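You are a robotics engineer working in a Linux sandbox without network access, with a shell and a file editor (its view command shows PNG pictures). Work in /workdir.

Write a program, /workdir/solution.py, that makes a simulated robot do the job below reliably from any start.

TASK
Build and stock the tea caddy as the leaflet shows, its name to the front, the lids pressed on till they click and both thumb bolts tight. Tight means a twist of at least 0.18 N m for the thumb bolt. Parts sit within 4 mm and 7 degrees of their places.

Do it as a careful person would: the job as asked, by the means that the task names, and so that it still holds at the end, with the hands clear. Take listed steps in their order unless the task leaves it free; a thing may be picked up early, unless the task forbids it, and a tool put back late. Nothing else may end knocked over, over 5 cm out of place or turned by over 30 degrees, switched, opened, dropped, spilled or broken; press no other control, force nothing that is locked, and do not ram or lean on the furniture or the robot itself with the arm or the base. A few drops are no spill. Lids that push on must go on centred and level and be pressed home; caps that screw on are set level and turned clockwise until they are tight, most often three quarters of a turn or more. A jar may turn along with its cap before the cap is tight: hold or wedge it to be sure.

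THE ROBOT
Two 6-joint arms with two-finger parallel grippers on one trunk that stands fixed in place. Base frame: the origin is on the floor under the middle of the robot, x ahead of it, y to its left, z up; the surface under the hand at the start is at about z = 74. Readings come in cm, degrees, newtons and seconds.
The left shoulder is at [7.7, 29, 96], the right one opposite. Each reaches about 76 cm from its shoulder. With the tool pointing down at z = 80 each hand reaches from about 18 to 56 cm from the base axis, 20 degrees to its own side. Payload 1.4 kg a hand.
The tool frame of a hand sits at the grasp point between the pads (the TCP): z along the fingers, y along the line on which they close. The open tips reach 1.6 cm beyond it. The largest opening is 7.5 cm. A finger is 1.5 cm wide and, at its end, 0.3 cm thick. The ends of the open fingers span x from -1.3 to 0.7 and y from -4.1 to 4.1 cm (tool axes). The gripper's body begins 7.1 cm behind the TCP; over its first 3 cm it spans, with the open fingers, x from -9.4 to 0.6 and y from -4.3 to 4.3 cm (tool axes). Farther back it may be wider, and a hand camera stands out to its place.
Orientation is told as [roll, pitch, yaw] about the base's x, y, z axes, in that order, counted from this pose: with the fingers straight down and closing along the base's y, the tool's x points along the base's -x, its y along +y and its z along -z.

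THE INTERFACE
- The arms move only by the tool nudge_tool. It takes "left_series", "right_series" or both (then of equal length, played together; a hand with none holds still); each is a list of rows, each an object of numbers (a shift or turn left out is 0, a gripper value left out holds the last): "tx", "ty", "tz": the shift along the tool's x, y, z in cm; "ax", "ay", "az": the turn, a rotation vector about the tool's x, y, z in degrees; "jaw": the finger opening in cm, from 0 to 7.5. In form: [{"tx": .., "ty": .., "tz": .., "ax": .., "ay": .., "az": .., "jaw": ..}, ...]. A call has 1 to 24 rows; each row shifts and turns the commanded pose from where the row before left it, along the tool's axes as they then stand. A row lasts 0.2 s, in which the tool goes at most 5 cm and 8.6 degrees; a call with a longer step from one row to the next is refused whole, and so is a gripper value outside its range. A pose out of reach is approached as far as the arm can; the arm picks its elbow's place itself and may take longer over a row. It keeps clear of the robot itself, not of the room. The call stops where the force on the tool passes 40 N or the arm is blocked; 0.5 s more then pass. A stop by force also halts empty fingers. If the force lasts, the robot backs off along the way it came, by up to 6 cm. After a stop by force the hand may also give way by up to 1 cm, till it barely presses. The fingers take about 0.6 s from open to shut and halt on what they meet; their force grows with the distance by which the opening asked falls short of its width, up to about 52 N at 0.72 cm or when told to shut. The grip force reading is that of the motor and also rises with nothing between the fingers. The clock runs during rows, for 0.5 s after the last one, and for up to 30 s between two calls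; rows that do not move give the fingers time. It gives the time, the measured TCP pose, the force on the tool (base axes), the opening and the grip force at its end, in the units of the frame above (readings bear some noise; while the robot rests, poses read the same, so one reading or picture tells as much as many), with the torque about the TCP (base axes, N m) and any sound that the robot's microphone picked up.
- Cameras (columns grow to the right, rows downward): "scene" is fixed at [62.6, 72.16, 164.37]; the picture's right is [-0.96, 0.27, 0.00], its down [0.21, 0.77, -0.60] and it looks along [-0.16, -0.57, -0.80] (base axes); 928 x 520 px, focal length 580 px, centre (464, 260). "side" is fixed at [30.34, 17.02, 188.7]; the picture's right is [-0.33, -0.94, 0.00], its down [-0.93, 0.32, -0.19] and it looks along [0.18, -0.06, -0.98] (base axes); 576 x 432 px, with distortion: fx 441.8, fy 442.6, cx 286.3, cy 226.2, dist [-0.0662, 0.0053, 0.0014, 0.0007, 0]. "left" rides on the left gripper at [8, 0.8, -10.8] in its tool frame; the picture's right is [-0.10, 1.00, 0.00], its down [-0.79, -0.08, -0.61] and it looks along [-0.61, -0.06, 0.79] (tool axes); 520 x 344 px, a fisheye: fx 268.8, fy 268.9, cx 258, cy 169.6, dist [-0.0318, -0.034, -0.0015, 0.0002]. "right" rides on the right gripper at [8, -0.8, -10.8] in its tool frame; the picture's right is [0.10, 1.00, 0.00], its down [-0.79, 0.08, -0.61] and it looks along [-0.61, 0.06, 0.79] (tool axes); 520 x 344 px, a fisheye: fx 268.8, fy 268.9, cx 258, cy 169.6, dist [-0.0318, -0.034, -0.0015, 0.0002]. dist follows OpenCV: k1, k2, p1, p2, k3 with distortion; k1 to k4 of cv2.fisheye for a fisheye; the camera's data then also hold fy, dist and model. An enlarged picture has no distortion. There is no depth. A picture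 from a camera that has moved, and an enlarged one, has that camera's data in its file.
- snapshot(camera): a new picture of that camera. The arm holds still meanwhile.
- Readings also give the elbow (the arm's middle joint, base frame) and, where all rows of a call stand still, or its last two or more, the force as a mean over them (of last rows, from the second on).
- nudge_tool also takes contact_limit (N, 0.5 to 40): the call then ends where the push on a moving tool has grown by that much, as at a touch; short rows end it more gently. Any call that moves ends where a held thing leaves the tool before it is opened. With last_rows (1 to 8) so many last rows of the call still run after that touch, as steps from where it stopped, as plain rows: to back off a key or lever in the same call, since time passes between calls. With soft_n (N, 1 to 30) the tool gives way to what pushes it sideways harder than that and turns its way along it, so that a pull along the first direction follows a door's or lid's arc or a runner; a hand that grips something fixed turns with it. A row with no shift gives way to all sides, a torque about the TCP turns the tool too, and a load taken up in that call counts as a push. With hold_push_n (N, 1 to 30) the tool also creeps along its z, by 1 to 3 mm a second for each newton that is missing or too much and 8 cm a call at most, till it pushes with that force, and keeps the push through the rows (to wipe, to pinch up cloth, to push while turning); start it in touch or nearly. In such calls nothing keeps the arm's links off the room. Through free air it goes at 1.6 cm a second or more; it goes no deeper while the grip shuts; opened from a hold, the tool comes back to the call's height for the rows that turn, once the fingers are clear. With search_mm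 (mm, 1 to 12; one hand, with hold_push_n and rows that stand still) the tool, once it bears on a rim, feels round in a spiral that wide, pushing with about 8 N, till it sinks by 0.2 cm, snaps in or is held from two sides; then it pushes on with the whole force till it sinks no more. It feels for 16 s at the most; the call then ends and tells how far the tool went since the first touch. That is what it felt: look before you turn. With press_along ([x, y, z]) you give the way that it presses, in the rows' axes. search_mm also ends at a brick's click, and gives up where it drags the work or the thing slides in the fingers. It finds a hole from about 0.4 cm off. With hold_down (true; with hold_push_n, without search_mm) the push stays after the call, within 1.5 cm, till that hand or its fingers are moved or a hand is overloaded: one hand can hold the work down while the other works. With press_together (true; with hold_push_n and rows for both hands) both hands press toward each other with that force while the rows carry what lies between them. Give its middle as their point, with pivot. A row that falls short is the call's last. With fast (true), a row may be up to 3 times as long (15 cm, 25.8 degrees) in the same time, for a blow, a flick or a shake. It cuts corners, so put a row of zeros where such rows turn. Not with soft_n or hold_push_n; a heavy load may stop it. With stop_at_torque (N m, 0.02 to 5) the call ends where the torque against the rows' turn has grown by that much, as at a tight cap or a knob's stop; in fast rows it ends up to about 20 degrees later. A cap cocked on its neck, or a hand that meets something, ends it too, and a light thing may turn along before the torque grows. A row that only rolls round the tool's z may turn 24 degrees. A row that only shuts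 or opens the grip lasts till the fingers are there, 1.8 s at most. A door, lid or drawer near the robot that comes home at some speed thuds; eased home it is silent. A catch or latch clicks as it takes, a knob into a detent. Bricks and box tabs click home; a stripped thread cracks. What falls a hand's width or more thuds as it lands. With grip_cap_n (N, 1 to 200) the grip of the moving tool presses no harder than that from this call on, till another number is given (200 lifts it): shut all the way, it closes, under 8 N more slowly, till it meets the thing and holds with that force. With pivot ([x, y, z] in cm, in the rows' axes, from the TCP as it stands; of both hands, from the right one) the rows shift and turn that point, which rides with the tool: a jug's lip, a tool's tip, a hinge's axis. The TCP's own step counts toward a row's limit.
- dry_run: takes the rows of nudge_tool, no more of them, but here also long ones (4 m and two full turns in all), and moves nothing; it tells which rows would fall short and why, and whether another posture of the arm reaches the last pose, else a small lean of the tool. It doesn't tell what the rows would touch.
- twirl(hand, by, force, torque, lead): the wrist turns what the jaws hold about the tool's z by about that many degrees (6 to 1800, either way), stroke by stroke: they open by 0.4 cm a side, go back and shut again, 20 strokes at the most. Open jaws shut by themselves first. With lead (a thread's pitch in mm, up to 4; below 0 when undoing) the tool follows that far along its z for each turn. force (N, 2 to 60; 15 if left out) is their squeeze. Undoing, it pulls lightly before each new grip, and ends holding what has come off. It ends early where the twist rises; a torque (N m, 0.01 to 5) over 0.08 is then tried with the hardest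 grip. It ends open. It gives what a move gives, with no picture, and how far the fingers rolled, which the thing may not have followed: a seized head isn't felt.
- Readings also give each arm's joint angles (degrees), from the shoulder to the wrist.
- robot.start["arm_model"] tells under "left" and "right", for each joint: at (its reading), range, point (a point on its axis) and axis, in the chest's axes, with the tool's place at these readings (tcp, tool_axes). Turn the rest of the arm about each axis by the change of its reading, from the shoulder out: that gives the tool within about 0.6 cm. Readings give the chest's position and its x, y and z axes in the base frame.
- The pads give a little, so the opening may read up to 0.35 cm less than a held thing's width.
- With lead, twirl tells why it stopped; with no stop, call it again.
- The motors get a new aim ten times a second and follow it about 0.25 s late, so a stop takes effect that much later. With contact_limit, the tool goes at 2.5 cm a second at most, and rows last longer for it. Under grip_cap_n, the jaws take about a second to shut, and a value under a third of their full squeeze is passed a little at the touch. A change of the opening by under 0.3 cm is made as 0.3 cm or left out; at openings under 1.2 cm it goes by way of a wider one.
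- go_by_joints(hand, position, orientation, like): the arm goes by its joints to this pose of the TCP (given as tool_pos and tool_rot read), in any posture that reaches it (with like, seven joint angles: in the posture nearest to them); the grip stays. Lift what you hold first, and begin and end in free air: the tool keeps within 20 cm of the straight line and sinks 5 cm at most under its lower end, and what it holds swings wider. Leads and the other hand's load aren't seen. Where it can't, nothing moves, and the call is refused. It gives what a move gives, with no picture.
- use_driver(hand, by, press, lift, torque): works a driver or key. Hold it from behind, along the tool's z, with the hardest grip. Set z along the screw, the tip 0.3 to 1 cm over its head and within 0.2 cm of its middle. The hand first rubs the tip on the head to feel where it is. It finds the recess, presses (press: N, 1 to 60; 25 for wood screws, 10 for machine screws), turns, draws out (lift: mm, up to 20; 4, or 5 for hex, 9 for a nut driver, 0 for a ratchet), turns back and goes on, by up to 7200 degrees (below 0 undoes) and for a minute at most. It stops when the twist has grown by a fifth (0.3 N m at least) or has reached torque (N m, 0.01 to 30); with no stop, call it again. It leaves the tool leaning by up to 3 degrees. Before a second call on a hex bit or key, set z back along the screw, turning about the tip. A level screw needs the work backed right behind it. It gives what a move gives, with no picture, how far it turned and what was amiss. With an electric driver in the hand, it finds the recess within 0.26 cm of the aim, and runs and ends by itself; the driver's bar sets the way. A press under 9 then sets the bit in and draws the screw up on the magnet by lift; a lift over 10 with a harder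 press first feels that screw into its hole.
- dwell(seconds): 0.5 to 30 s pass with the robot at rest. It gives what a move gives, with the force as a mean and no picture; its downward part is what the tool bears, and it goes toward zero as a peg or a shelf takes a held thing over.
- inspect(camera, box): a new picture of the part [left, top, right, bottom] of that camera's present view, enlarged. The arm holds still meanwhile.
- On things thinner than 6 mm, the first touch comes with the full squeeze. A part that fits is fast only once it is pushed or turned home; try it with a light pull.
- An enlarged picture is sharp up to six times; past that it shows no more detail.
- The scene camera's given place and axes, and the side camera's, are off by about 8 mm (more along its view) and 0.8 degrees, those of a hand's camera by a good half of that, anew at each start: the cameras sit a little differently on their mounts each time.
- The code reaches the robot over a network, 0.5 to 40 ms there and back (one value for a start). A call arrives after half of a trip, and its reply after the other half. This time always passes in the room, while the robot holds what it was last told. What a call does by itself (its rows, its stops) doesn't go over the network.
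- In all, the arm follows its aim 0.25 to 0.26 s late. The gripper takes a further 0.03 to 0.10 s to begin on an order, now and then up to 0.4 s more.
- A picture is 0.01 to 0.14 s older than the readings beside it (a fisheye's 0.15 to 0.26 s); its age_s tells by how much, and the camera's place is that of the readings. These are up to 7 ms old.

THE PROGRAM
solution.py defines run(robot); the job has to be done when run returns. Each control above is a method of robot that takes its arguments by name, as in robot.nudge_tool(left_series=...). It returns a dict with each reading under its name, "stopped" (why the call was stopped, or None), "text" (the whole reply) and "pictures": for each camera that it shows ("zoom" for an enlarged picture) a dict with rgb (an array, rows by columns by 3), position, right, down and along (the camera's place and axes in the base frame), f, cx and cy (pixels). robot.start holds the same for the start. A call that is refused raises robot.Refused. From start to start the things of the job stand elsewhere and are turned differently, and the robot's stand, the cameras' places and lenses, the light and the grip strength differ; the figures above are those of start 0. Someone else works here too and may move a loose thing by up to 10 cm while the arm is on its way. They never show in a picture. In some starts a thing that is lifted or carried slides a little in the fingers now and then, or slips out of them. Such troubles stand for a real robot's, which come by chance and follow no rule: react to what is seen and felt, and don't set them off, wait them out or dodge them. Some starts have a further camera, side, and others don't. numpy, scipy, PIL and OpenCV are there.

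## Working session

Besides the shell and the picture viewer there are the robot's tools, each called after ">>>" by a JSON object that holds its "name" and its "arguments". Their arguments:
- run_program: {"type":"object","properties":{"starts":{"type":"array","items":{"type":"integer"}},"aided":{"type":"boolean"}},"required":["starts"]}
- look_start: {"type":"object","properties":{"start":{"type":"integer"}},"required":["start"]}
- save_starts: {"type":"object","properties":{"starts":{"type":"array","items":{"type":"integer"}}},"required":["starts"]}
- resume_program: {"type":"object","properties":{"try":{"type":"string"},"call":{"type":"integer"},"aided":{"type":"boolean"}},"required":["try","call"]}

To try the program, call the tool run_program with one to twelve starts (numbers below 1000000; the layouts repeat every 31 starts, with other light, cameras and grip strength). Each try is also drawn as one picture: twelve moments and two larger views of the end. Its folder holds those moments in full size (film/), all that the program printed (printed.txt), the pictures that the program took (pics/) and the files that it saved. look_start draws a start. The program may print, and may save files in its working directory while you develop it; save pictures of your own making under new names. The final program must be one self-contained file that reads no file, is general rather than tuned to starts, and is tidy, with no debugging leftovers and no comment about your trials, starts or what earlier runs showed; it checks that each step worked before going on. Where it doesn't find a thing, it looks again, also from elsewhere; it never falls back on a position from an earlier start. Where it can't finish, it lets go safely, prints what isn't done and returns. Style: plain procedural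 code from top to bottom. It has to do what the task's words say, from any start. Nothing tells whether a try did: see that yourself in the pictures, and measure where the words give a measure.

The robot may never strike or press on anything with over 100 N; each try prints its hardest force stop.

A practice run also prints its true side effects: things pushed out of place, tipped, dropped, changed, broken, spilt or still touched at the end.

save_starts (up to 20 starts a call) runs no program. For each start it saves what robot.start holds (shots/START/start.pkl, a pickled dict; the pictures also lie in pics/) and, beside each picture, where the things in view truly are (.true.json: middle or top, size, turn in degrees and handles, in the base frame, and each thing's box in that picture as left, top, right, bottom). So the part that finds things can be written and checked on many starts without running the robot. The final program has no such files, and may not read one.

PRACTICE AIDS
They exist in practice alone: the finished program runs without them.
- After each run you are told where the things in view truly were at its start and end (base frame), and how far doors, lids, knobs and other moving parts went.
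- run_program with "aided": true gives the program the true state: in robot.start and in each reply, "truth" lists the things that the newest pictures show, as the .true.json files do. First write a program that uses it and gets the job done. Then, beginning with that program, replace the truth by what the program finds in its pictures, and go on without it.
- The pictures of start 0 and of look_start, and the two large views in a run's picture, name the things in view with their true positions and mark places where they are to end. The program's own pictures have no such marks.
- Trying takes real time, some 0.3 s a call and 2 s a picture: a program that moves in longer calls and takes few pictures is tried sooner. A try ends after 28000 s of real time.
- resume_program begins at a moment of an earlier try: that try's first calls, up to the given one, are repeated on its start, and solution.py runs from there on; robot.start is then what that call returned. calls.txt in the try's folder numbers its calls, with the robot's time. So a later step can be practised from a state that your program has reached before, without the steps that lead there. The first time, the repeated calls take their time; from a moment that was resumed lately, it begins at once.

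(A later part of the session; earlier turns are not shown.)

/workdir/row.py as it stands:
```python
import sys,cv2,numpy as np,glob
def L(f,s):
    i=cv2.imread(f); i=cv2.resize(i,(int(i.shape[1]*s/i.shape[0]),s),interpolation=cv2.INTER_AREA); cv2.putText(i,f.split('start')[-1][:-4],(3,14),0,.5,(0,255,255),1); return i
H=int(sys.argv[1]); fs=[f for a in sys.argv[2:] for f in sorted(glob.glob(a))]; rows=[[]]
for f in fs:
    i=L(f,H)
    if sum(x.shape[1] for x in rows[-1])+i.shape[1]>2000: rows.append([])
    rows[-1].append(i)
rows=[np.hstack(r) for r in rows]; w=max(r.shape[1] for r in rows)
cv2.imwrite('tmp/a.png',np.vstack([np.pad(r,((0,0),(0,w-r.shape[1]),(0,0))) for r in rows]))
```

>>> {"name": "run_program", "arguments": {"starts": [6,2,4,7]}}

```text
start 6: the program ran to its end; ended at 1690 s after 1073 calls; force stops 0; side effects: caddy lid is still touched; picture: runs/025_start6/film.png
truly, at the start (base frame, cm): tea caddy middle [42.0, 3.3, 76.0], turned -90.0 degrees; long divider middle [29.8, 4.6, 75.8], turned -99.0 degrees; short divider middle [45.4, -19.0, 75.8], turned -93.0 degrees; short divider middle [45.2, -23.2, 75.8], turned -93.0 degrees; short divider middle [45.0, -27.4, 75.8], turned -93.0 degrees; sugar carton middle [63.4, -25.2, 76.3], turned 140.0 degrees; coffee carton middle [22.0, -28.8, 76.3], turned 7.0 degrees; creamer carton middle [32.2, -21.9, 76.3], turned 40.0 degrees; cocoa carton middle [31.0, -38.5, 76.3], turned 126.0 degrees; black tea tin middle [50.2, 38.8, 77.7], turned 71.0 degrees; green tea tin middle [55.5, 0.7, 77.7], turned -69.0 degrees; camomile tin middle [53.2, 30.5, 77.7], turned 77.0 degrees; spoon beaker middle [32.9, 43.7, 77.7], turned 21.0 degrees; handle post middle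 [41.2, -34.2, 79.2], turned -88.0 degrees; handle post middle [41.4, -39.8, 79.2], turned -88.0 degrees; handle bar middle [21.5, -7.0, 75.0], turned -95.0 degrees
truly, at the end (base frame, cm): tea caddy middle [42.0, 3.3, 76.0], turned -90.0 degrees; long divider middle [42.0, 3.3, 76.6], turned -90.0 degrees; short divider middle [42.0, 3.4, 76.6], turned -89.0 degrees; short divider middle [42.0, 9.2, 76.6], turned -90.0 degrees; short divider middle [42.1, -2.5, 76.6], turned -90.0 degrees; sugar carton middle [39.0, 12.1, 77.5], turned 179.0 degrees; coffee carton middle [39.1, 6.2, 77.5], turned 1.0 degrees; creamer carton middle [39.1, 0.3, 77.5], turned 90.0 degrees; cocoa carton middle [39.2, -5.3, 77.5], turned -90.0 degrees; black tea tin middle [44.8, 12.1, 78.9], turned 22.0 degrees; green tea tin middle [44.7, 6.4, 78.9], turned -60.0 degrees; camomile tin middle [45.0, 0.6, 78.9], turned 10.0 degrees; spoon beaker middle [44.9, -5.4, 78.9], turned -56.0 degrees; handle post middle [41.2, -34.2, 79.2], turned -88.0 degrees; handle post middle [41.4, -39.8, 79.2], turned -88.0 degrees; handle bar middle [20.8, -7.0, 75.0], turned -98.0 degrees
survey True; [ WARN:0@107.432] global loadsave.cpp:1063 imwrite_ Unsupported depth image for selected encoder is fallbacked to CV_8U.
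FAILED 5 coffee; FAILED 13 lid; FAILED 14 lid;

start 2: the program ran to its end; ended at 204 s after 114 calls; force stops 1, the hardest at 40 N; side effects: none; picture: runs/025_start2/film.png
truly, at the start (base frame, cm): tea caddy middle [47.6, -0.2, 76.0], turned -95.0 degrees; long divider middle [34.9, 3.8, 75.8], turned -86.0 degrees; short divider middle [51.8, -22.3, 75.8], turned -90.0 degrees; short divider middle [51.8, -26.5, 75.8], turned -90.0 degrees; short divider middle [51.8, -30.7, 75.8], turned -90.0 degrees; sugar carton middle [69.4, -25.7, 76.3], turned -2.0 degrees; coffee carton middle [39.4, -33.7, 76.3], turned 1.0 degrees; creamer carton middle [71.3, -35.1, 76.3], turned 81.0 degrees; cocoa carton middle [40.9, -52.6, 76.3], turned 135.0 degrees; black tea tin middle [66.3, 33.3, 77.7], turned -154.0 degrees; green tea tin middle [60.7, 12.6, 77.7], turned 111.0 degrees; camomile tin middle [26.9, 36.8, 77.7], turned 171.0 degrees; spoon beaker middle [49.7, 23.9, 77.7], turned -172.0 degrees; handle post middle [50.3, -38.3, 79.2], turned -89.0 degrees; handle post middle [50.4, -43.9, 79.2], turned -89.0 degrees; handle bar middle [30.2, -32.8, 75.0], turned -79.0 degrees
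truly, at the end (base frame, cm): tea caddy middle [47.6, -0.2, 76.0], turned -95.0 degrees; long divider middle [45.4, -2.9, 77.1], turned -96.0 degrees; short divider middle [51.8, -22.3, 75.8], turned -90.0 degrees; short divider middle [51.8, -26.5, 75.8], turned -90.0 degrees; short divider middle [51.8, -30.7, 75.8], turned -90.0 degrees; sugar carton middle [69.4, -25.7, 76.3], turned -2.0 degrees; coffee carton middle [39.4, -33.7, 76.3], turned 1.0 degrees; creamer carton middle [71.3, -35.1, 76.3], turned 81.0 degrees; cocoa carton middle [40.9, -52.6, 76.3], turned 135.0 degrees; black tea tin middle [66.3, 33.3, 77.7], turned -154.0 degrees; green tea tin middle [60.7, 12.6, 77.7], turned 111.0 degrees; camomile tin middle [26.9, 36.8, 77.7], turned 171.0 degrees; spoon beaker middle [49.7, 23.9, 77.7], turned -172.0 degrees; handle post middle [50.3, -38.3, 79.2], turned -89.0 degrees; handle post middle [50.4, -43.9, 79.2], turned -89.0 degrees; handle bar middle [30.2, -32.8, 75.0], turned -79.0 degrees
survey True; [ WARN:0@108.209] global loadsave.cpp:1063 imwrite_ Unsupported depth image for selected encoder is fallbacked to CV_8U.
FAILED 0 long divider;

start 4: the program ran to its end; ended at 188 s after 140 calls; force stops 0; side effects: caddy short is still touched; picture: runs/025_start4/film.png
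truly, at the start (base frame, cm): tea caddy middle [44.2, 17.1, 76.0], turned -90.0 degrees; long divider middle [31.7, 8.0, 75.8], turned -99.0 degrees; short divider middle [54.8, -5.2, 75.8], turned -100.0 degrees; short divider middle [54.1, -9.4, 75.8], turned -100.0 degrees; short divider middle [53.4, -13.5, 75.8], turned -100.0 degrees; sugar carton middle [39.2, -9.3, 76.3], turned 87.0 degrees; coffee carton middle [32.7, -17.0, 76.3], turned 106.0 degrees; creamer carton middle [27.1, -32.5, 76.3], turned 57.0 degrees; cocoa carton middle [21.5, -20.5, 76.3], turned -127.0 degrees; black tea tin middle [49.6, 48.1, 77.7], turned -63.0 degrees; green tea tin middle [39.6, 52.3, 77.7], turned -175.0 degrees; camomile tin middle [25.5, 56.2, 77.7], turned 120.0 degrees; spoon beaker middle [56.6, 32.3, 77.7], turned -134.0 degrees; handle post middle [53.9, -23.8, 79.2], turned -86.0 degrees; handle post middle [54.3, -29.4, 79.2], turned -86.0 degrees; handle bar middle [22.4, 5.6, 75.0], turned -90.0 degrees
truly, at the end (base frame, cm): tea caddy middle [44.0, 17.2, 76.0], turned -89.0 degrees; long divider middle [44.0, 17.2, 76.6], turned -89.0 degrees; short divider middle [44.4, 22.9, 80.0], turned -89.0 degrees; short divider middle [54.1, -9.4, 75.8], turned -100.0 degrees; short divider middle [53.4, -13.5, 75.8], turned -100.0 degrees; sugar carton middle [39.2, -9.3, 76.3], turned 87.0 degrees; coffee carton middle [32.7, -17.0, 76.3], turned 106.0 degrees; creamer carton middle [27.1, -32.5, 76.3], turned 57.0 degrees; cocoa carton middle [21.5, -20.5, 76.3], turned -127.0 degrees; black tea tin middle [49.6, 48.1, 77.7], turned -63.0 degrees; green tea tin middle [39.6, 52.3, 77.7], turned -175.0 degrees; camomile tin middle [25.5, 56.2, 77.7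], turned 120.0 degrees; spoon beaker middle [56.6, 32.3, 77.7], turned -134.0 degrees; handle post middle [53.9, -23.8, 79.2], turned -86.0 degrees; handle post middle [54.3, -29.4, 79.2], turned -86.0 degrees; handle bar middle [22.4, 5.6, 75.0], turned -90.0 degrees
survey True; [ WARN:0@107.172] global loadsave.cpp:1063 imwrite_ Unsupported depth image for selected encoder is fallbacked to CV_8U.
FAILED 1 short divider;

start 7: the program ran to its end; ended at 660 s after 454 calls; force stops 1, the hardest at 40 N; side effects: caddy long is still touched; caddy coffee is still touched; picture: runs/025_start7/film.png
truly, at the start (base frame, cm): tea caddy middle [41.7, 5.5, 76.0], turned -88.0 degrees; long divider middle [30.7, 6.6, 75.8], turned -88.0 degrees; short divider middle [53.4, -18.4, 75.8], turned -81.0 degrees; short divider middle [54.0, -22.5, 75.8], turned -81.0 degrees; short divider middle [54.6, -26.7, 75.8], turned -81.0 degrees; sugar carton middle [35.5, -22.7, 76.3], turned 18.0 degrees; coffee carton middle [36.1, -32.9, 76.3], turned 91.0 degrees; creamer carton middle [33.6, -46.3, 76.3], turned -63.0 degrees; cocoa carton middle [26.8, -25.5, 76.3], turned -87.0 degrees; black tea tin middle [55.8, 12.7, 77.7], turned 25.0 degrees; green tea tin middle [43.1, 33.6, 77.7], turned -18.0 degrees; camomile tin middle [40.8, 47.4, 77.7], turned -89.0 degrees; spoon beaker middle [51.5, 33.4, 77.7], turned -9.0 degrees; handle post middle [48.9, -34.3, 79.2], turned -79.0 degrees; handle post middle [49.9, -39.8, 79.2], turned -79.0 degrees; handle bar middle [22.1, 10.3, 75.0], turned -90.0 degrees
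truly, at the end (base frame, cm): tea caddy middle [41.2, 5.3, 76.0], turned -89.0 degrees; long divider middle [41.3, 5.2, 76.6], turned -89.0 degrees; short divider middle [41.2, 5.2, 76.6], turned -89.0 degrees; short divider middle [41.1, 11.1, 76.6], turned -89.0 degrees; short divider middle [41.4, -0.5, 76.6], turned -89.0 degrees; sugar carton middle [38.2, 14.0, 77.5], turned 91.0 degrees; coffee carton middle [38.3, 7.5, 78.7], turned -179.0 degrees; creamer carton middle [33.6, -46.3, 76.3], turned -63.0 degrees; cocoa carton middle [26.8, -25.5, 76.3], turned -87.0 degrees; black tea tin middle [55.8, 12.7, 77.7], turned 25.0 degrees; green tea tin middle [43.1, 33.6, 77.7], turned -18.0 degrees; camomile tin middle [40.8, 47.4, 77.7], turned -89.0 degrees; spoon beaker middle [51.5, 33.4, 77.7], turned -9.0 degrees; handle post middle [48.9, -34.3, 79.2], turned -79.0 degrees; handle post middle [49.9, -39.8, 79.2], turned -79.0 degrees; handle bar middle [22.1, 10.3, 75.0], turned -90.0 degrees
survey True; [ WARN:0@106.076] global loadsave.cpp:1063 imwrite_ Unsupported depth image for selected encoder is fallbacked to CV_8U.
FAILED 5 coffee;
```

```bash
cd /workdir; sed -n '/MARK survey/,$p' runs/025_start2/log.txt | cut -c1-230; python3 row.py 330 'runs/025_start2/ov/00[3-9]_0.jpg'
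```

```text
19/49 MARK survey real 111
19/49 PLAN long divider 1.0 left [-86.  10.   0.] [-0.    0.    2.06] direct 0s
20/55   drive r 15  True dq [-48.95 -24.23  17.34   0.9  -32.35 -80.64] eq [ 0.23  0.47 -0.44 -0.12  0.3   0.43] e [ 0.25 -0.07 -0.01] F [-2.  1. -1.] o 7.51
22/60   drive l 19  True dq [ 19.76  20.17   3.19 -25.66  -9.56 -50.41] eq [ 0.02 -0.18  0.17  0.02  0.11  0.43] e [-0.08  0.09  0.04] F [-1.  1.  1.] o 2.92
25/60   register ['right'] True 0.60 of 185
25/60 look#1 long divider 0.80  le0.97/209 ri0.91/294 sc0.59/337 d [ 0.02  0.05 -0.05  0.36  0.15 -0.09] at [  -2.91  -13.14    0.35    0.36    0.15 -171.51] 
26/63   drive l 6  True dq [ 0.19  5.31  4.46 -9.88 -0.8  -0.37] eq [ 0.1   0.01  0.2  -0.18  0.08 -0.11] e [-0.07 -0.   -0.08] F [-2.  2. -0.] o 2.92
29/63 look#2 long divider 0.78  le0.88/230 ri0.91/247 sc0.57/266 d [-0.03  0.03 -0.03  0.76  0.15  0.02] at [  -3.02  -13.18    0.32    1.11    0.3  -171.5 ] 
30/66   drive l 1  True dq [-0.5   1.17 -0.54  0.35 -0.94 -0.18] eq [ 0.1   0.07 -0.33  0.16  0.16 -0.13] e [ 0.09 -0.11  0.08] F [-2.  2.  0.] o 2.92
31/67   drive l 4  True dq [-0.03  2.84  1.66 -4.38 -0.14  0.2 ] eq [-0.08 -0.2   0.12  0.05 -0.13 -0.03] e [-0.02  0.04  0.08] F [-0. -1.  0.] o 2.92
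33/70   drive l 3  True dq [-0.07 -2.68 -1.19  3.85 -0.01 -0.07] eq [ 0.1  -0.21  0.13 -0.18  0.03  0.04] e [-0.02 -0.08  0.07] F [-1.  0. -2.] o 0.44
36/70   register ['right'] True 0.60 of 260
36/70   register ['scene'] True 0.61 of 167
36/70 look#3 long divider 0.62  le0.82/49 ri0.53/93 sc0.66/89 d [ 0.15 -0.08  0.47 -0.57 -0.29  0.2 ] at [  -3.04  -13.03    2.58    0.56    0.03 -171.45] 
37/74   drive l 13  True dq [ -6.21  27.32 -58.54  33.08  -1.11 -14.92] eq [-0.05  0.14 -0.25  0.35 -0.05 -0.1 ] e [-0.11  0.08  0.16] F [-0.  1.  0.] o 0.44
40/74   register ['right'] True 0.58 of 76
40/74 look#4 long divider 0.62 x4 le0.36/53 ri0.83/171 d [ 0.14  0.01 -0.33 -0.47 -0.4  -0.08] at [ -0.14  -0.1    5.89  -0.04  -0.31 179.77] 
41/74 look#5 tray 0.69  le0.69/149 d [-0.16  0.19  0.   -0.    0.   -0.25] at [ 0.  0.  0.  0.  0. -0.] 
42/79   drive l 2  True dq [-0.29  1.06  1.35 -2.52 -0.32 -0.26] eq [ 0.16  0.36 -1.01  0.65  0.28  0.15] e [ 0.03 -0.1   0.14] F [-0. -1.  0.] o 0.44
43/80   drive l 1  True dq [-0.16 -0.33  0.97 -0.62 -0.3  -0.18] eq [-0.12  0.35 -0.23 -0.05 -0.15 -0.  ] e [ 0.06  0.03 -0.2 ] F [ 3. -3. -0.] o 0.44
44/81   drive l 1  True dq [ 0.12 -0.34  0.21  0.06  0.14 -0.01] eq [ 0.15 -0.47  1.08 -0.45  0.3  -0.04] e [-0.17  0.08 -0.07] F [ 1.  0. -1.] o 0.44
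45/82   drive l 1  True dq [-0.15  0.49 -1.11  0.47 -0.31  0.02] eq [-0.11 -0.28 -0.54  0.01 -0.23 -0.1 ] e [ 0.27 -0.17  0.47] F [-3.  2. -1.] o 0.44
46/83   drive l 1  True dq [0.11 0.3  0.51 0.01 0.22 0.08] eq [ 0.13 -0.02  0.51 -0.17  0.19 -0.05] e [-0.16  0.05 -0.2 ] F [ 0. -0.  1.] o 0.44
47/84   drive l 1  True dq [-0.13  0.03 -0.52  0.18 -0.2   0.04] eq [-0.15  0.11 -0.76  0.35 -0.34 -0.1 ] e [ 0.16 -0.08  0.24] F [ 2. -1.  0.] o 0.44
50/84 look#6 long divider 0.76 x9 le0.76/61 d [ 5.1   0.05 -0.87 -0.06  0.09 -0.66] at [ -5.01   0.09   3.68  -0.04   0.45 179.24] 
51/89   drive l 6  True dq [  4.63  14.7  -30.51  15.12   0.8    5.42] eq [-1.24 -3.    4.31 -4.09  0.16  0.25] e [0.7  0.98 0.62] F [0. 3. 5.] o 0.44
52/90   drive l 2  False dq [ 1.25  3.03 -4.31  4.16 -0.26 -0.5 ] eq [-0.25 -2.12  8.64 -3.07 -0.27  0.04] e [-1.66  1.7  -2.03] F [2. 2. 4.] o 0.44
53/92   drive l 4  False dq [ 0.25  2.13 -8.64  3.08  0.27 -0.06] eq [ 0.02 -3.17 10.64 -3.93  0.31  0.13] e [-1.8   1.73 -1.98] F [-12.  13.   2.] o 0.44
54/93   drive l 4  False dq [ -0.02   3.17 -10.64   3.94  -0.31  -0.14] eq [ 0.12 -2.03  8.76 -3.16 -0.12  0.02] e [-1.87  1.51 -2.17] F [ 3. -1.  1.] o 0.44
55/95   drive l 4  False dq [-0.12  2.03 -8.76  3.16  0.12 -0.03] eq [ 0.26 -2.26  9.65 -3.55  0.04  0.03] e [-2.    1.54 -2.35] F [-0.  3.  2.] o 0.44
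56/96   drive l 4  False dq [-0.26  2.26 -9.65  3.55 -0.04 -0.04] eq [ 0.27 -2.39 10.14 -3.7  -0.01  0.02] e [-2.09  1.58 -2.44] F [-11.  11.   3.] o 0.44
59/96   register ['left'] True 0.50 of 157
59/96   register ['scene'] True 0.62 of 304
59/96 look#7 long divider 0.77 x5 le0.92/53 sc0.66/86 d [-0.78  0.06 -1.56 -0.44 11.13  0.38] at [  -0.83   -2.71    0.55    2.77    8.92 -179.23] 
60/101   drive l 5  False dq [ 2.38  2.75 -9.76 10.19  8.78  1.78] eq [ 0.58 -2.65  8.47 -8.24 -0.75 -0.07] e [-2.78  1.77 -2.36] F [0. 1. 1.] o 0.44
61/103   drive l 5  False dq [-0.57  2.64 -8.47  8.2   0.73  0.06] eq [ 0.51 -2.5   8.58 -7.48 -0.28 -0.08] e [-2.92  2.17 -2.46] F [ 3. -1.  2.] o 0.44
62/104   drive l 5  False dq [-0.51  2.5  -8.58  7.48  0.28  0.08] eq [ 0.48 -2.32  8.63 -9.18 -0.39 -0.14] e [-2.45  1.72 -2.72] F [-11.  11.   2.] o 0.44
63/106   drive l 5  False dq [-0.48  2.32 -8.63  9.18  0.38  0.14] eq [ 0.55 -2.2   7.13 -9.15 -0.2  -0.11] e [-2.09  1.34 -2.21] F [-6.  7.  3.] o 0.44
64/108   drive l 4  False dq [-0.54  2.2  -7.13  9.14  0.2   0.11] eq [ 0.56 -2.76  9.64 -6.78 -0.16  0.02] e [-3.36  2.6  -2.59] F [ 4. -3.  1.] o 0.44
65/110   drive l 5  False dq [-0.56  2.76 -9.64  6.77  0.15 -0.02] eq [ 0.49 -2.    8.61 -9.12 -0.15 -0.15] e [-2.47  1.83 -2.96] F [-2.  2.  1.] o 0.44
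68/110   register ['scene'] True 0.56 of 272
68/110 look#8 long divider 0.59 x4 le0.50/58 sc0.56/130 d [-0.05  0.01 -0.1   0.27  1.21  0.1 ] at [ -1.34  -2.52   1.13  -1.99   3.16 179.26] 
69/114   drive l 4 T True dq [-0.23  3.42 -8.42  8.61  1.21  0.4 ] eq [ 0.41 -3.43  9.   -9.12 -0.97 -0.04] e [-2.65  1.77 -1.92] F [-7.  7.  8.] o 0.44
70/115   drive l 1 T True dq [-0.36  5.75 -9.    6.78  0.97  0.08] eq [ 0.46 -5.26  8.28 -6.05 -0.74 -0.01] e [-2.77  1.87  0.31] F [ 1. -1.  8.] o 0.44
71/115   TEXT nudge_tool stops so far: 1, the hardest at 40 N | stopped in row 1 (left hand): the force on the tool passed its limit at 40 N (the readings are from after the stop); the commanded pose is now the measured one
72/115   TEXT nudge_tool stops so far: 1, the hardest at 40 N
72/117   drive l 4  True dq [-0.07  0.43 -9.18  8.76  0.   -0.07] eq [ 0.08  1.68  6.82 -4.97 -0.12 -0.12] e [-0.91  0.89 -4.3 ] F [-5.  6. -3.] o 1.63
74/117   register ['left'] True 0.53 of 119
74/117 look#9 long divider 0.03 x4 le0.07/100 d [-0.05  0.03  0.02 -0.13 -0.19 -0.02] at [  0.05  -0.03   1.22  -0.13  -0.19 179.98] 
78/117   register ['left'] False 0.02 of 122
78/117   find tray True [47.8  -0.71] [47.64 -0.76]
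78/117   find lid True [28.97 22.67] [29.05 22.78]
78/117 PLAN long divider 1.2 left [-95.  15.   0.] [-0.   -0.    2.11] direct 1s
79/117   TEXT nudge_tool left hand out of reach, approached as far as the arm can: row 4 (row 4: joint 4 at its end (1 is at the shoulder); short by 1.0 cm and 0.0 degrees) | stops so far: 1, the hardest at 40 N
79/123   drive l 14  False dq [ -9.03 -23.82  24.5  -12.37 -13.01  -7.94] eq [  8.96  13.36 -20.26  11.6   12.7    7.71] e [-2.74 -3.49 -2.16] F [-3.  2. -2.] o 2.92
79/123 PLAN long divider 1.3 right [85. 25. -0.] [-0.   -0.    2.18] direct 1s
80/123   TEXT nudge_tool left hand out of reach, approached as far as the arm can: row 20 (row 20: joint 4 at its end (1 is at the shoulder); short by 0.7 cm and 1.0 degrees) | stops so far: 1, the hardest at 40 N
80/129   drive l 25  False dq [-73.37 -82.03  81.32  -3.06 -31.11 -26.07] eq [ 10.23   9.23 -20.65  12.19   9.89   5.52] e [ 2.07 -0.87  4.81] F [2. 0. 0.] o 7.47
82/129   TEXT nudge_tool stops so far: 1, the hardest at 40 N
83/135   TEXT nudge_tool stops so far: 1, the hardest at 40 N
83/136   drive r 24  True dq [ 53.72  61.55 -49.13 -17.31  10.43  19.01] eq [-0.11  0.4  -0.62  0.41  0.8  -0.01] e [ 0.19 -0.27 -0.08] F [-2. -1.  0.] o 2.92
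85/136 look#10 long divider 0.15 x4 ri0.44/293 d [ 0.03 -0.01  0.05 -0.77 -0.54  0.35] at [   0.02   -0.02    1.29   -0.71   -1.07 -179.78] 
89/136   find tray True [47.63 -0.77] [47.62 -0.79]
89/136 PLAN long divider 1.7 left [-95.  11.   0.] [-3.   -0.    2.06] direct 1s
90/136   TEXT nudge_tool stops so far: 1, the hardest at 40 N
90/150   drive r 23  True dq [-53.45 -62.79  50.59  16.83 -11.3  -18.64] eq [-0.21 -0.49  0.38 -0.22  0.19 -0.2 ] e [-0.1  -0.08  0.06] F [1. 0. 2.] o 7.51
91/150 PLAN long divider 1.9 right [85.  9.  0.] [ 6.   -0.    2.06] direct 1s
93/150   TEXT nudge_tool stops so far: 1, the hardest at 40 N
93/158   drive r 21  True dq [ 53.17  65.51 -56.94  -2.95  23.17  15.55] eq [-0.    0.37 -0.74  0.5  -0.38 -0.04] e [-0.04  0.1   0.03] F [-4. -2. -1.] o 2.92
96/158 look#11 long divider 0.49 x6 ri0.52/273 d [-0.02  0.01  0.01 -2.9   0.03 -0.19] at [  0.06  -0.04   1.3   -3.03  -0.69 179.82] 
97/158   TEXT nudge_tool stops so far: 1, the hardest at 40 N
97/166   drive r 6  True dq [-0.12  2.14  7.39 -7.51 -1.5   1.06] eq [-0.08 -0.31  0.04 -0.01  0.22 -0.14] e [ 0.1  -0.09  0.25] F [-1.  2.  1.] o 2.92
100/166   register ['scene'] True 0.60 of 151
100/166 look#12 long divider 0.49 x6 ri0.32/269 d [ 0.    0.08  0.   -0.38  0.01 -0.28] at [  0.06  -0.11   1.3   -3.41  -0.7  179.54] 
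101/166   TEXT nudge_tool stops so far: 1, the hardest at 40 N
101/174   drive r 1  True dq [-0.15  1.14 -0.53  0.03 -0.38 -0.05] eq [ 0.12  0.45 -0.5   0.39  0.41  0.11] e [-0.03 -0.05 -0.15] F [-3. -1.  0.] o 2.92
102/174   TEXT nudge_tool stops so far: 1, the hardest at 40 N
102/176   drive r 4  True dq [-0.09  1.12  2.79 -4.25 -0.41 -0.09] eq [-0.05 -1.32 -0.44  1.64 -0.1  -0.04] e [-0.07 -0.05  1.27] F [-1. -1.  5.] o 2.96
103/176   TEXT nudge_tool stops so far: 1, the hardest at 40 N
103/177   drive r 2  True dq [ 0.05  1.36  0.35 -1.58  0.1   0.05] eq [-0.01 -1.5   0.02  1.22  0.09  0.13] e [-0.07 -0.07  1.24] F [1. 2. 9.] o 2.96
104/177   TEXT nudge_tool stops so far: 1, the hardest at 40 N
104/178   drive r 2  True dq [ 0.01  1.51 -0.03 -1.21 -0.1  -0.13] eq [ 0.09 -1.32 -0.3   1.41 -0.04  0.02] e [-0.09  0.06  1.22] F [-2. -0.  9.] o 2.96
105/178   TEXT nudge_tool stops so far: 1, the hardest at 40 N
105/179   drive r 2  True dq [-0.09  1.33  0.29 -1.4   0.04 -0.01] eq [-0.03 -1.47  0.03  1.11  0.01  0.21] e [-0.05 -0.04  1.21] F [-2. -0. 12.] o 2.96
106/179   TEXT nudge_tool stops so far: 1, the hardest at 40 N
107/180   TEXT nudge_tool stops so far: 1, the hardest at 40 N
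107/181   drive r 2  True dq [ 0.01 -0.33 -2.82  3.48 -0.01 -0.24] eq [-0.    0.68  1.16 -2.57 -0.06  0.08] e [ 0.27  0.17 -1.09] F [-2. -1.  0.] o 2.92
107/181 PLAN long divider 2.0 left [-94.  36.  -4.] [-0.   -0.    2.21] direct 2s
108/181   TEXT nudge_tool stops so far: 1, the hardest at 40 N
108/188   drive r 22  False dq [-52.86 -69.14  50.33  11.73 -21.28 -16.52] eq [-0.   -0.04  3.34 -2.97  0.32  0.04] e [-0.07 -0.11 -1.55] F [ 1. -1.  1.] o 7.51
109/188 PLAN long divider 2.1 right [81. 39.  4.] [-0.   -0.    2.22] direct 1s
111/188   TEXT nudge_tool stops so far: 1, the hardest at 40 N
111/196   drive r 23  False dq [ 50.01  54.96 -36.28 -30.5   -3.26  21.35] eq [-0.03  1.39  1.34 -1.94 -0.25 -0.29] e [-0.17 -0.08 -1.67] F [-2. -2. -0.] o 2.92
111/196 PLAN long divider 2.2 left [-96.  11.  -4.] [-9.    0.    2.06] direct 2s
112/196   TEXT nudge_tool stops so far: 1, the hardest at 40 N
113/203   TEXT nudge_tool stops so far: 1, the hardest at 40 N
113/204   drive r 24  True dq [-49.88 -56.24  31.41  35.47   3.21 -20.99] eq [ 0.39  0.01  2.67 -3.03  0.29  0.47] e [ 0.26  0.02 -1.18] F [ 0.  1. -0.] o 7.51
114/204 MARK 0 real 449
```

```bash
cd /workdir; cat row.py mont.py; python3 - <<'EOF'
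import cv2,numpy as np
ims=[cv2.imread('runs/025_start2/ov/%s.jpg'%n) for n in ('003_0','004_0','006_0','007_0')]
ims=[cv2.resize(i,(900,595)) for i in ims]
cv2.imwrite('tmp/a.png',np.vstack([np.hstack(ims[:2]),np.hstack(ims[2:])]))
EOF
```

```text
import sys,cv2,numpy as np,glob
def L(f,s):
    i=cv2.imread(f); i=cv2.resize(i,(int(i.shape[1]*s/i.shape[0]),s),interpolation=cv2.INTER_AREA); cv2.putText(i,f.split('start')[-1][:-4],(3,14),0,.5,(0,255,255),1); return i
H=int(sys.argv[1]); fs=[f for a in sys.argv[2:] for f in sorted(glob.glob(a))]; rows=[[]]
for f in fs:
    i=L(f,H)
    if sum(x.shape[1] for x in rows[-1])+i.shape[1]>2000: rows.append([])
    rows[-1].append(i)
rows=[np.hstack(r) for r in rows]; w=max(r.shape[1] for r in rows)
cv2.imwrite('tmp/a.png',np.vstack([np.pad(r,((0,0),(0,w-r.shape[1]),(0,0))) for r in rows]))
import sys, cv2, numpy as np
def mont(files, out, cols=2, scale=1.0, label=True):
    ims=[cv2.imread(f) if isinstance(f,str) else f for f in files]
    ims=[cv2.resize(i,None,fx=scale,fy=scale,interpolation=cv2.INTER_AREA if scale<1 else cv2.INTER_CUBIC) for i in ims]
    h=max(i.shape[0] for i in ims); w=max(i.shape[1] for i in ims)
    rows=(len(ims)+cols-1)//cols
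    M=np.zeros((rows*h,cols*w,3),np.uint8)
    for k,i in enumerate(ims):
        i=i.copy()
        if label and isinstance(files[k],str): cv2.putText(i,'/'.join(files[k].split('/')[-3::2]),(3,12),0,0.4,(0,255,255),1)
        M[k//cols*h:k//cols*h+i.shape[0],k%cols*w:k%cols*w+i.shape[1]]=i
    cv2.imwrite(out,M)
if __name__=='__main__':
    mont(sys.argv[4:],sys.argv[1],int(sys.argv[2]),float(sys.argv[3]))
```

View /workdir/tmp/a.png

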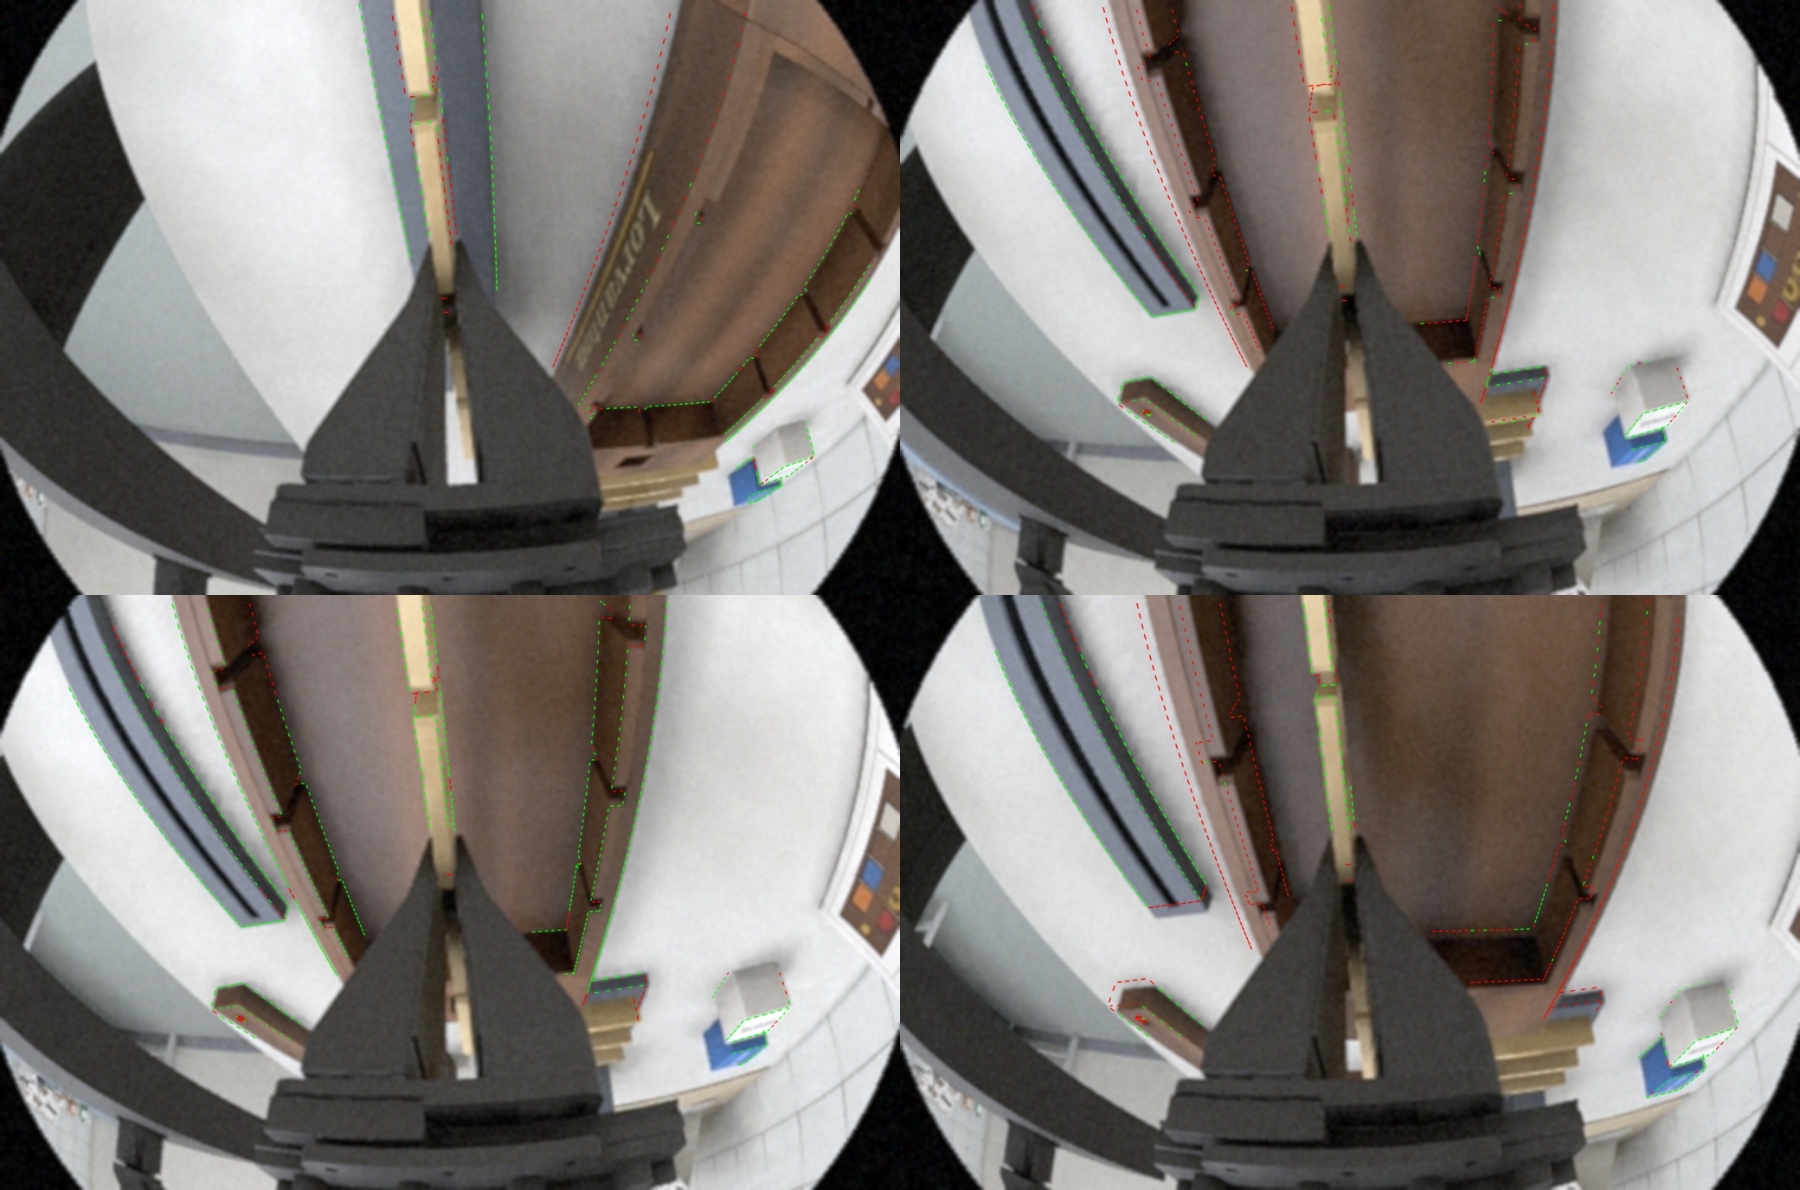

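```bash
cd /workdir; echo S4; sed -n '/MARK 0/,$p' runs/025_start4/log.txt | cut -c1-200 | awk 'NR<64'
```

```text
S4
51/87 MARK 0 real 206
51/87 PLAN short divider 1.6 left [-10.  30.   0.] [2.6 0.  2.2] direct 1s
52/95   drive l 21  True dq [ 19.69  22.44 -46.3   -0.42  24.51  96.17] eq [-0.16  0.43 -1.    0.53 -0.26 -0.25] e [0.01 0.02 0.08] F [-3.  3. -1.] o 2.92
53/95 look#8 short divider 0.95  le0.95/173 d [ 0.01 -0.02 -0.01  0.21  0.03 -0.04] at [  22.39   10.6     0.39    0.21    0.03 -100.01] 
54/97   drive l 6  True dq [  0.12   1.57   8.79 -10.26   0.37   0.06] eq [-0.02 -0.12  0.09  0.02 -0.19 -0.04] e [-0.06  0.    0.06] F [0. 0. 1.] o 2.92
55/97 look#9 short divider 0.96  le0.96/164 d [ 0.01  0.01 -0.02  0.05  0.01 -0.03] at [  22.37   10.63    0.36    0.26    0.04 -100.07] 
56/99   drive l 1  True dq [ 0.03  0.28  0.61 -0.98  0.17  0.04] eq [-0.18  0.19 -0.3   0.09 -0.15 -0.11] e [ 0.12  0.08 -0.04] F [ 2. -1.  1.] o 2.92
57/100   drive l 1  True dq [ 0.18 -0.18  0.28 -0.09  0.14  0.11] eq [ 0.03  0.04  0.3  -0.46  0.35  0.22] e [ 0.05  0.02 -0.13] F [-0.  1. -1.] o 2.92
58/101   drive l 4  True dq [-0.04  1.84  1.37 -3.11 -0.36 -0.23] eq [ 0.11 -0.27  0.31  0.32  0.35  0.14] e [-0.17  0.11  0.07] F [1. 0. 2.] o 2.92
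59/102   drive l 1  True dq [-0.12  0.29 -0.35 -0.29 -0.38 -0.15] eq [-0.12 -0.21  0.17  0.15 -0.09  0.07] e [-0.01  0.12  0.08] F [-3.  2.  1.] o 2.92
61/105   drive l 3  True dq [ 0.   -1.71 -1.53  3.26  0.    0.  ] eq [ 0.1  -0.15  0.28 -0.61 -0.01  0.06] e [ 0.05 -0.18  0.06] F [ 1. -0. -2.] o 0.41
64/105 look#10 short divider 0.84  le0.76/13 ri0.76/131 sc0.99/39 d [-0.18 -0.07  0.05 -0.88  0.31  0.35] at [ 22.51  10.82   2.46  -0.38   0.74 -99.82] 
65/111   drive l 19  True dq [-26.82 -49.28  75.02 -27.34  -8.61 -15.  ] eq [ 0.09  0.54  0.1  -0.07 -0.23 -0.24] e [-0.19 -0.04 -0.28] F [ 0. -1. -0.] o 0.41
68/111   register ['scene'] True 0.51 of 75
68/111 look#11 short divider 0.79  le0.57/8 sc0.78/111 ri0.87/35 d [ 0.04  0.01 -0.05 -0.5  -0.73 -0.35] at [ -5.72  -0.47   5.87  -0.72  -1.08 -90.72] 
69/111 look#12 tray 0.74  le0.74/328 d [-0.12  0.18  0.   -0.   -0.    0.  ] at [ 0.  0.  0.  0.  0. -0.] 
70/114   drive l 2  True dq [-0.83  2.79  1.28 -5.31 -0.54  0.17] eq [ 0.39 -0.08 -0.08  0.32  0.35  0.29] e [-0.06 -0.14  0.05] F [ 1. -1.  0.] o 0.41
71/115   drive l 1  True dq [-0.35  0.05  0.17 -0.43 -0.32 -0.3 ] eq [-0.01 -0.05 -0.18  0.29  0.07  0.14] e [0.03 0.01 0.07] F [1. 0. 0.] o 0.41
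74/115   register ['scene'] True 0.53 of 65
74/115 look#13 short divider 0.74  le0.68/7 sc0.78/108 ri0.64/46 d [-0.03  0.01  0.1  -0.05  0.31 -0.09] at [ -5.78   0.02   4.49  -0.     0.17 -90.05] 
75/118   drive l 4 T True dq [-0.04  2.39  0.83 -3.09 -0.02  0.03] eq [ 0.03 -1.42 -0.1   1.07 -0.02 -0.07] e [ 0.05 -0.02  0.76] F [-6.  1.  7.] o 0.41
76/118   TEXT nudge_tool the left tool went since the first touch: [-0.33, 0.06, -1.52] | stopped in row 3 (left hand): it sank and bears again, or is held from two sides; the commanded pose is now th
76/123   press 8 {'search_mm': 4} [-0.38 -0.04 -1.46] [-2.7, -0.1, 4.2]
79/123 look#14 short divider 0.70  le0.58/4 sc0.73/89 ri0.58/23 d [-0.27 -0.02  0.29 -0.27  7.02  0.36] at [ -5.74   0.04   2.85   0.03   9.47 -89.86] 
80/126   drive l 5 T True dq [ -1.22   7.1  -10.49  12.58  -2.25  -0.33] eq [ 0.07 -2.14  0.03  2.26  0.18  0.01] e [-0.23  0.09  1.09] F [-5.  0. 11.] o 0.41
81/128   drive l 3  True dq [ 0.04 -4.07 -2.49  6.44 -0.08  0.1 ] eq [-0.01 -0.36  0.14  0.01  0.06  0.17] e [0.01 0.02 0.16] F [-0. -0. -1.] o 0.41
84/128   register ['scene'] True 0.55 of 41
84/128 look#15 short divider 0.76  le0.70/10 sc0.80/107 ri0.66/39 d [-0.18  0.04  0.36 -0.06  5.89 -0.16] at [ -5.74   0.16   5.26  -0.06   6.09 -90.11] 
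85/130   drive l 2  True dq [-0.69  4.79 -6.98  8.12 -1.28 -0.12] eq [-0.03  0.44  0.01  0.12 -0.15 -0.42] e [-0.16  0.06 -0.25] F [-2.  0.  1.] o 0.41
86/131   drive l 1  True dq [ 0.07 -0.45  0.08 -0.22  0.17  0.42] eq [0.03 0.15 0.02 0.09 0.01 0.33] e [-0.09 -0.02 -0.1 ] F [2. 0. 0.] o 0.41
87/132   drive l 1  True dq [-0.03 -0.15 -0.02 -0.1  -0.01 -0.33] eq [ 0.03  0.19 -0.03 -0.07  0.   -0.16] e [-0.  -0.  -0.1] F [ 1. -1. -0.] o 0.41
90/132 look#16 short divider 0.75  le0.87/11 sc0.78/113 ri0.64/46 d [-0.1   0.04 -0.03 -0.03  0.7  -0.18] at [ -5.77   0.04   4.2   -0.13   0.6  -90.07] 
91/136   drive l 4 T True dq [-0.17  1.77  0.15 -1.38 -0.25 -0.03] eq [ 0.06 -0.95 -0.19 -0.15  0.08 -0.02] e [ 0.46 -0.09  0.66] F [-2. -0.  5.] o 0.41
92/136   TEXT nudge_tool the left tool went since the first touch: [0.03, 0.17, -1.09] | stopped in row 3 (left hand): it sank and bears again, or is held from two sides; the commanded pose is now the
92/141   press 8 {'search_mm': 4} [ 0.09  0.1  -1.02] [-1.9, -0.1, 0.8]
95/141 look#17 short divider 0.83  le0.89/10 sc0.88/96 ri0.70/36 d [-0.11 -0.02  0.23 -0.09  4.99  0.17] at [ -5.71   0.92   3.31   0.14   9.92 -90.83] 
96/145   drive l 6 T True dq [-0.62  8.3  -9.49 10.91 -1.35  0.67] eq [-0.01 -1.59 -1.27  2.44  0.13 -0.24] e [0.36 0.05 1.41] F [-3.  1.  8.] o 0.37
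97/146   drive l 3  True dq [ 0.1  -3.49 -1.4   5.33 -0.11  0.3 ] eq [ 0.21  0.22 -0.82  0.93  0.06  0.22] e [ 0.07 -0.13  0.18] F [-0. -0. -2.] o 0.37
100/146 look#18 short divider 0.78  le0.77/13 sc0.81/82 ri0.72/38 d [-0.44 -0.01  0.56  0.01 12.48  0.49] at [ -5.75   0.49   5.52  -0.17  12.23 -89.42] 
101/149   drive l 4  True dq [ -1.06  10.77 -15.7   16.87  -2.35  -1.39] eq [-0.13  0.15  0.45 -0.07 -0.03  0.08] e [-0.26  0.1  -0.22] F [-3.  0.  0.] o 0.37
102/150   drive l 1  True dq [ 0.15 -0.2  -0.33 -0.04  0.13 -0.01] eq [ 0.07  0.15 -0.33 -0.03 -0.   -0.16] e [ 0.16 -0.06  0.01] F [-0.  0.  0.] o 0.37
103/151   drive l 1  True dq [-0.07 -0.15  0.33  0.03  0.    0.16] eq [-0.04 -0.16  0.36 -0.21 -0.04 -0.07] e [-0.09  0.03 -0.03] F [ 3. -0.  0.] o 0.37
104/152   drive l 1  True dq [ 0.04  0.16 -0.36  0.21  0.04  0.08] eq [ 0.03  0.06  0.14  0.1   0.01 -0.11] e [-0.15  0.01 -0.07] F [-4.  0. -0.] o 0.37
105/153   drive l 1  True dq [-0.03 -0.06 -0.14 -0.1  -0.01  0.11] eq [ 0.02  0.07 -0.35 -0.14  0.02  0.19] e [ 0.25 -0.06  0.06] F [-2. -0.  0.] o 0.37
106/154   drive l 1  True dq [-0.02 -0.07  0.35  0.14 -0.02 -0.18] eq [-0.07 -0.01  0.12 -0.1   0.06 -0.11] e [-0.02  0.07 -0.04] F [ 2. -1.  0.] o 0.37
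109/154 look#19 short divider 0.81  le0.84/17 sc0.83/81 ri0.74/43 d [ 0.09  0.   -0.07  0.03  0.02 -0.04] at [ -5.72   0.19   4.41   0.11   0.48 -90.06] 
110/156   drive l 1  True dq [-0.06  0.08 -0.08  0.49  0.03  0.  ] eq [-0.02  0.06 -0.02  0.07 -0.13 -0.09] e [-0.04 -0.01 -0.02] F [-1.  0. -0.] o 0.37
113/156 look#20 short divider 0.79  le0.97/16 sc0.82/81 ri0.68/46 d [-0.05  0.    0.05 -0.01  0.49 -0.02] at [ -5.78  -0.04   4.39   0.05   0.23 -90.15] 
114/160   drive l 4 T True dq [-0.05  1.62  0.46 -1.87  0.02  0.1 ] eq [ 0.18 -1.09 -0.45  1.42  0.06  0.23] e [-0.03 -0.1   0.92] F [-1. -0.  7.] o 0.37
115/160   TEXT nudge_tool the left tool went since the first touch: [-0.04, -0.02, -0.69] | stopped in row 3 (left hand): it sank and bears again, or is held from two sides; the commanded pose is now 
115/165   press 8 {'search_mm': 4} [-0.09 -0.03 -0.64] [0.0, -0.3, 0.9]
118/165 look#21 short divider 0.74  le0.81/14 sc0.78/70 ri0.62/36 d [-0.18 -0.02  0.22 -0.04  4.29  0.07] at [ -5.72   0.07   3.6    0.04   4.93 -89.73] 
119/168   drive l 2  True dq [-0.39  3.44 -8.58 10.05 -0.67 -0.68] eq [ 0.09 -0.03  0.38 -0.05  0.07  0.12] e [-0.24  0.01 -0.1 ] F [-2.  1.  0.] o 0.37
122/168 look#22 short divider 0.84  le0.83/18 sc0.81/79 ri0.89/46 d [-0.01  0.01  0.02 -0.05  0.53 -0.03] at [ -5.7   -0.11   4.72  -0.18   0.33 -90.19] 
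123/171   drive l 1  True dq [-0.28  0.8  -0.59  0.09 -0.22 -0.11] eq [ 0.04  0.46 -0.51  0.25  0.07 -0.14] e [ 0.07  0.   -0.11] F [-2.  0.  0.] o 0.37
124/172   drive l 1  True dq [-0.02 -0.44  0.47 -0.23 -0.07  0.14] eq [ 0.05  0.29 -0.25 -0.24  0.11 -0.  ] e [ 0.16 -0.02 -0.14] F [ 3. -0. -0.] o 0.37
125/172   drive l 1  True dq [-0.05 -0.29  0.24  0.24 -0.11  0.  ] eq [ 0.01 -0.3   0.26  0.   -0.2  -0.14] e [-0.09 -0.03  0.11] F [ 2. -0. -1.] o 0.37
126/173   drive l 1  True dq [-0.    0.31 -0.28  0.    0.2   0.15] eq [ 0.01  0.04 -0.34  0.21  0.17  0.16] e [0.11 0.02 0.09] F [-2.  1.  0.] o 0.37
127/174   drive l 1  True dq [-0.01 -0.03  0.33 -0.2  -0.17 -0.16] eq [ 0.09 -0.02  0.03 -0.13 -0.1  -0.06] e [ 0.02 -0.08 -0.01] F [ 4. -1.  0.] o 0.37
128/175   drive l 1  True dq [-0.08  0.03 -0.04  0.14  0.1   0.06] eq [-0.15 -0.06  0.14  0.12  0.04  0.  ] e [-0.1   0.12  0.01] F [ 1. -1. -1.] o 0.37
131/175 look#23 short divider 0.81  le0.79/18 sc0.81/79 ri0.82/46 d [ 0.   -0.    0.   -0.03 -0.03 -0.02] at [ -5.86  -0.09   4.4   -0.02  -0.21 -89.94] 
132/178   drive l 4 T True dq [ 0.06  1.25  0.94 -2.42  0.01 -0.  ] eq [ 0.08 -0.87 -0.65  0.94  0.02 -0.04] e [ 0.22 -0.06  0.82] F [-0. -1.  8.] o 0.37
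133/178   TEXT nudge_tool the left tool went since the first touch: [-0.03, -0.04, -0.58] | stopped in row 3 (left hand): it sank and bears again, or is held from two sides; the commanded pose is now 
```

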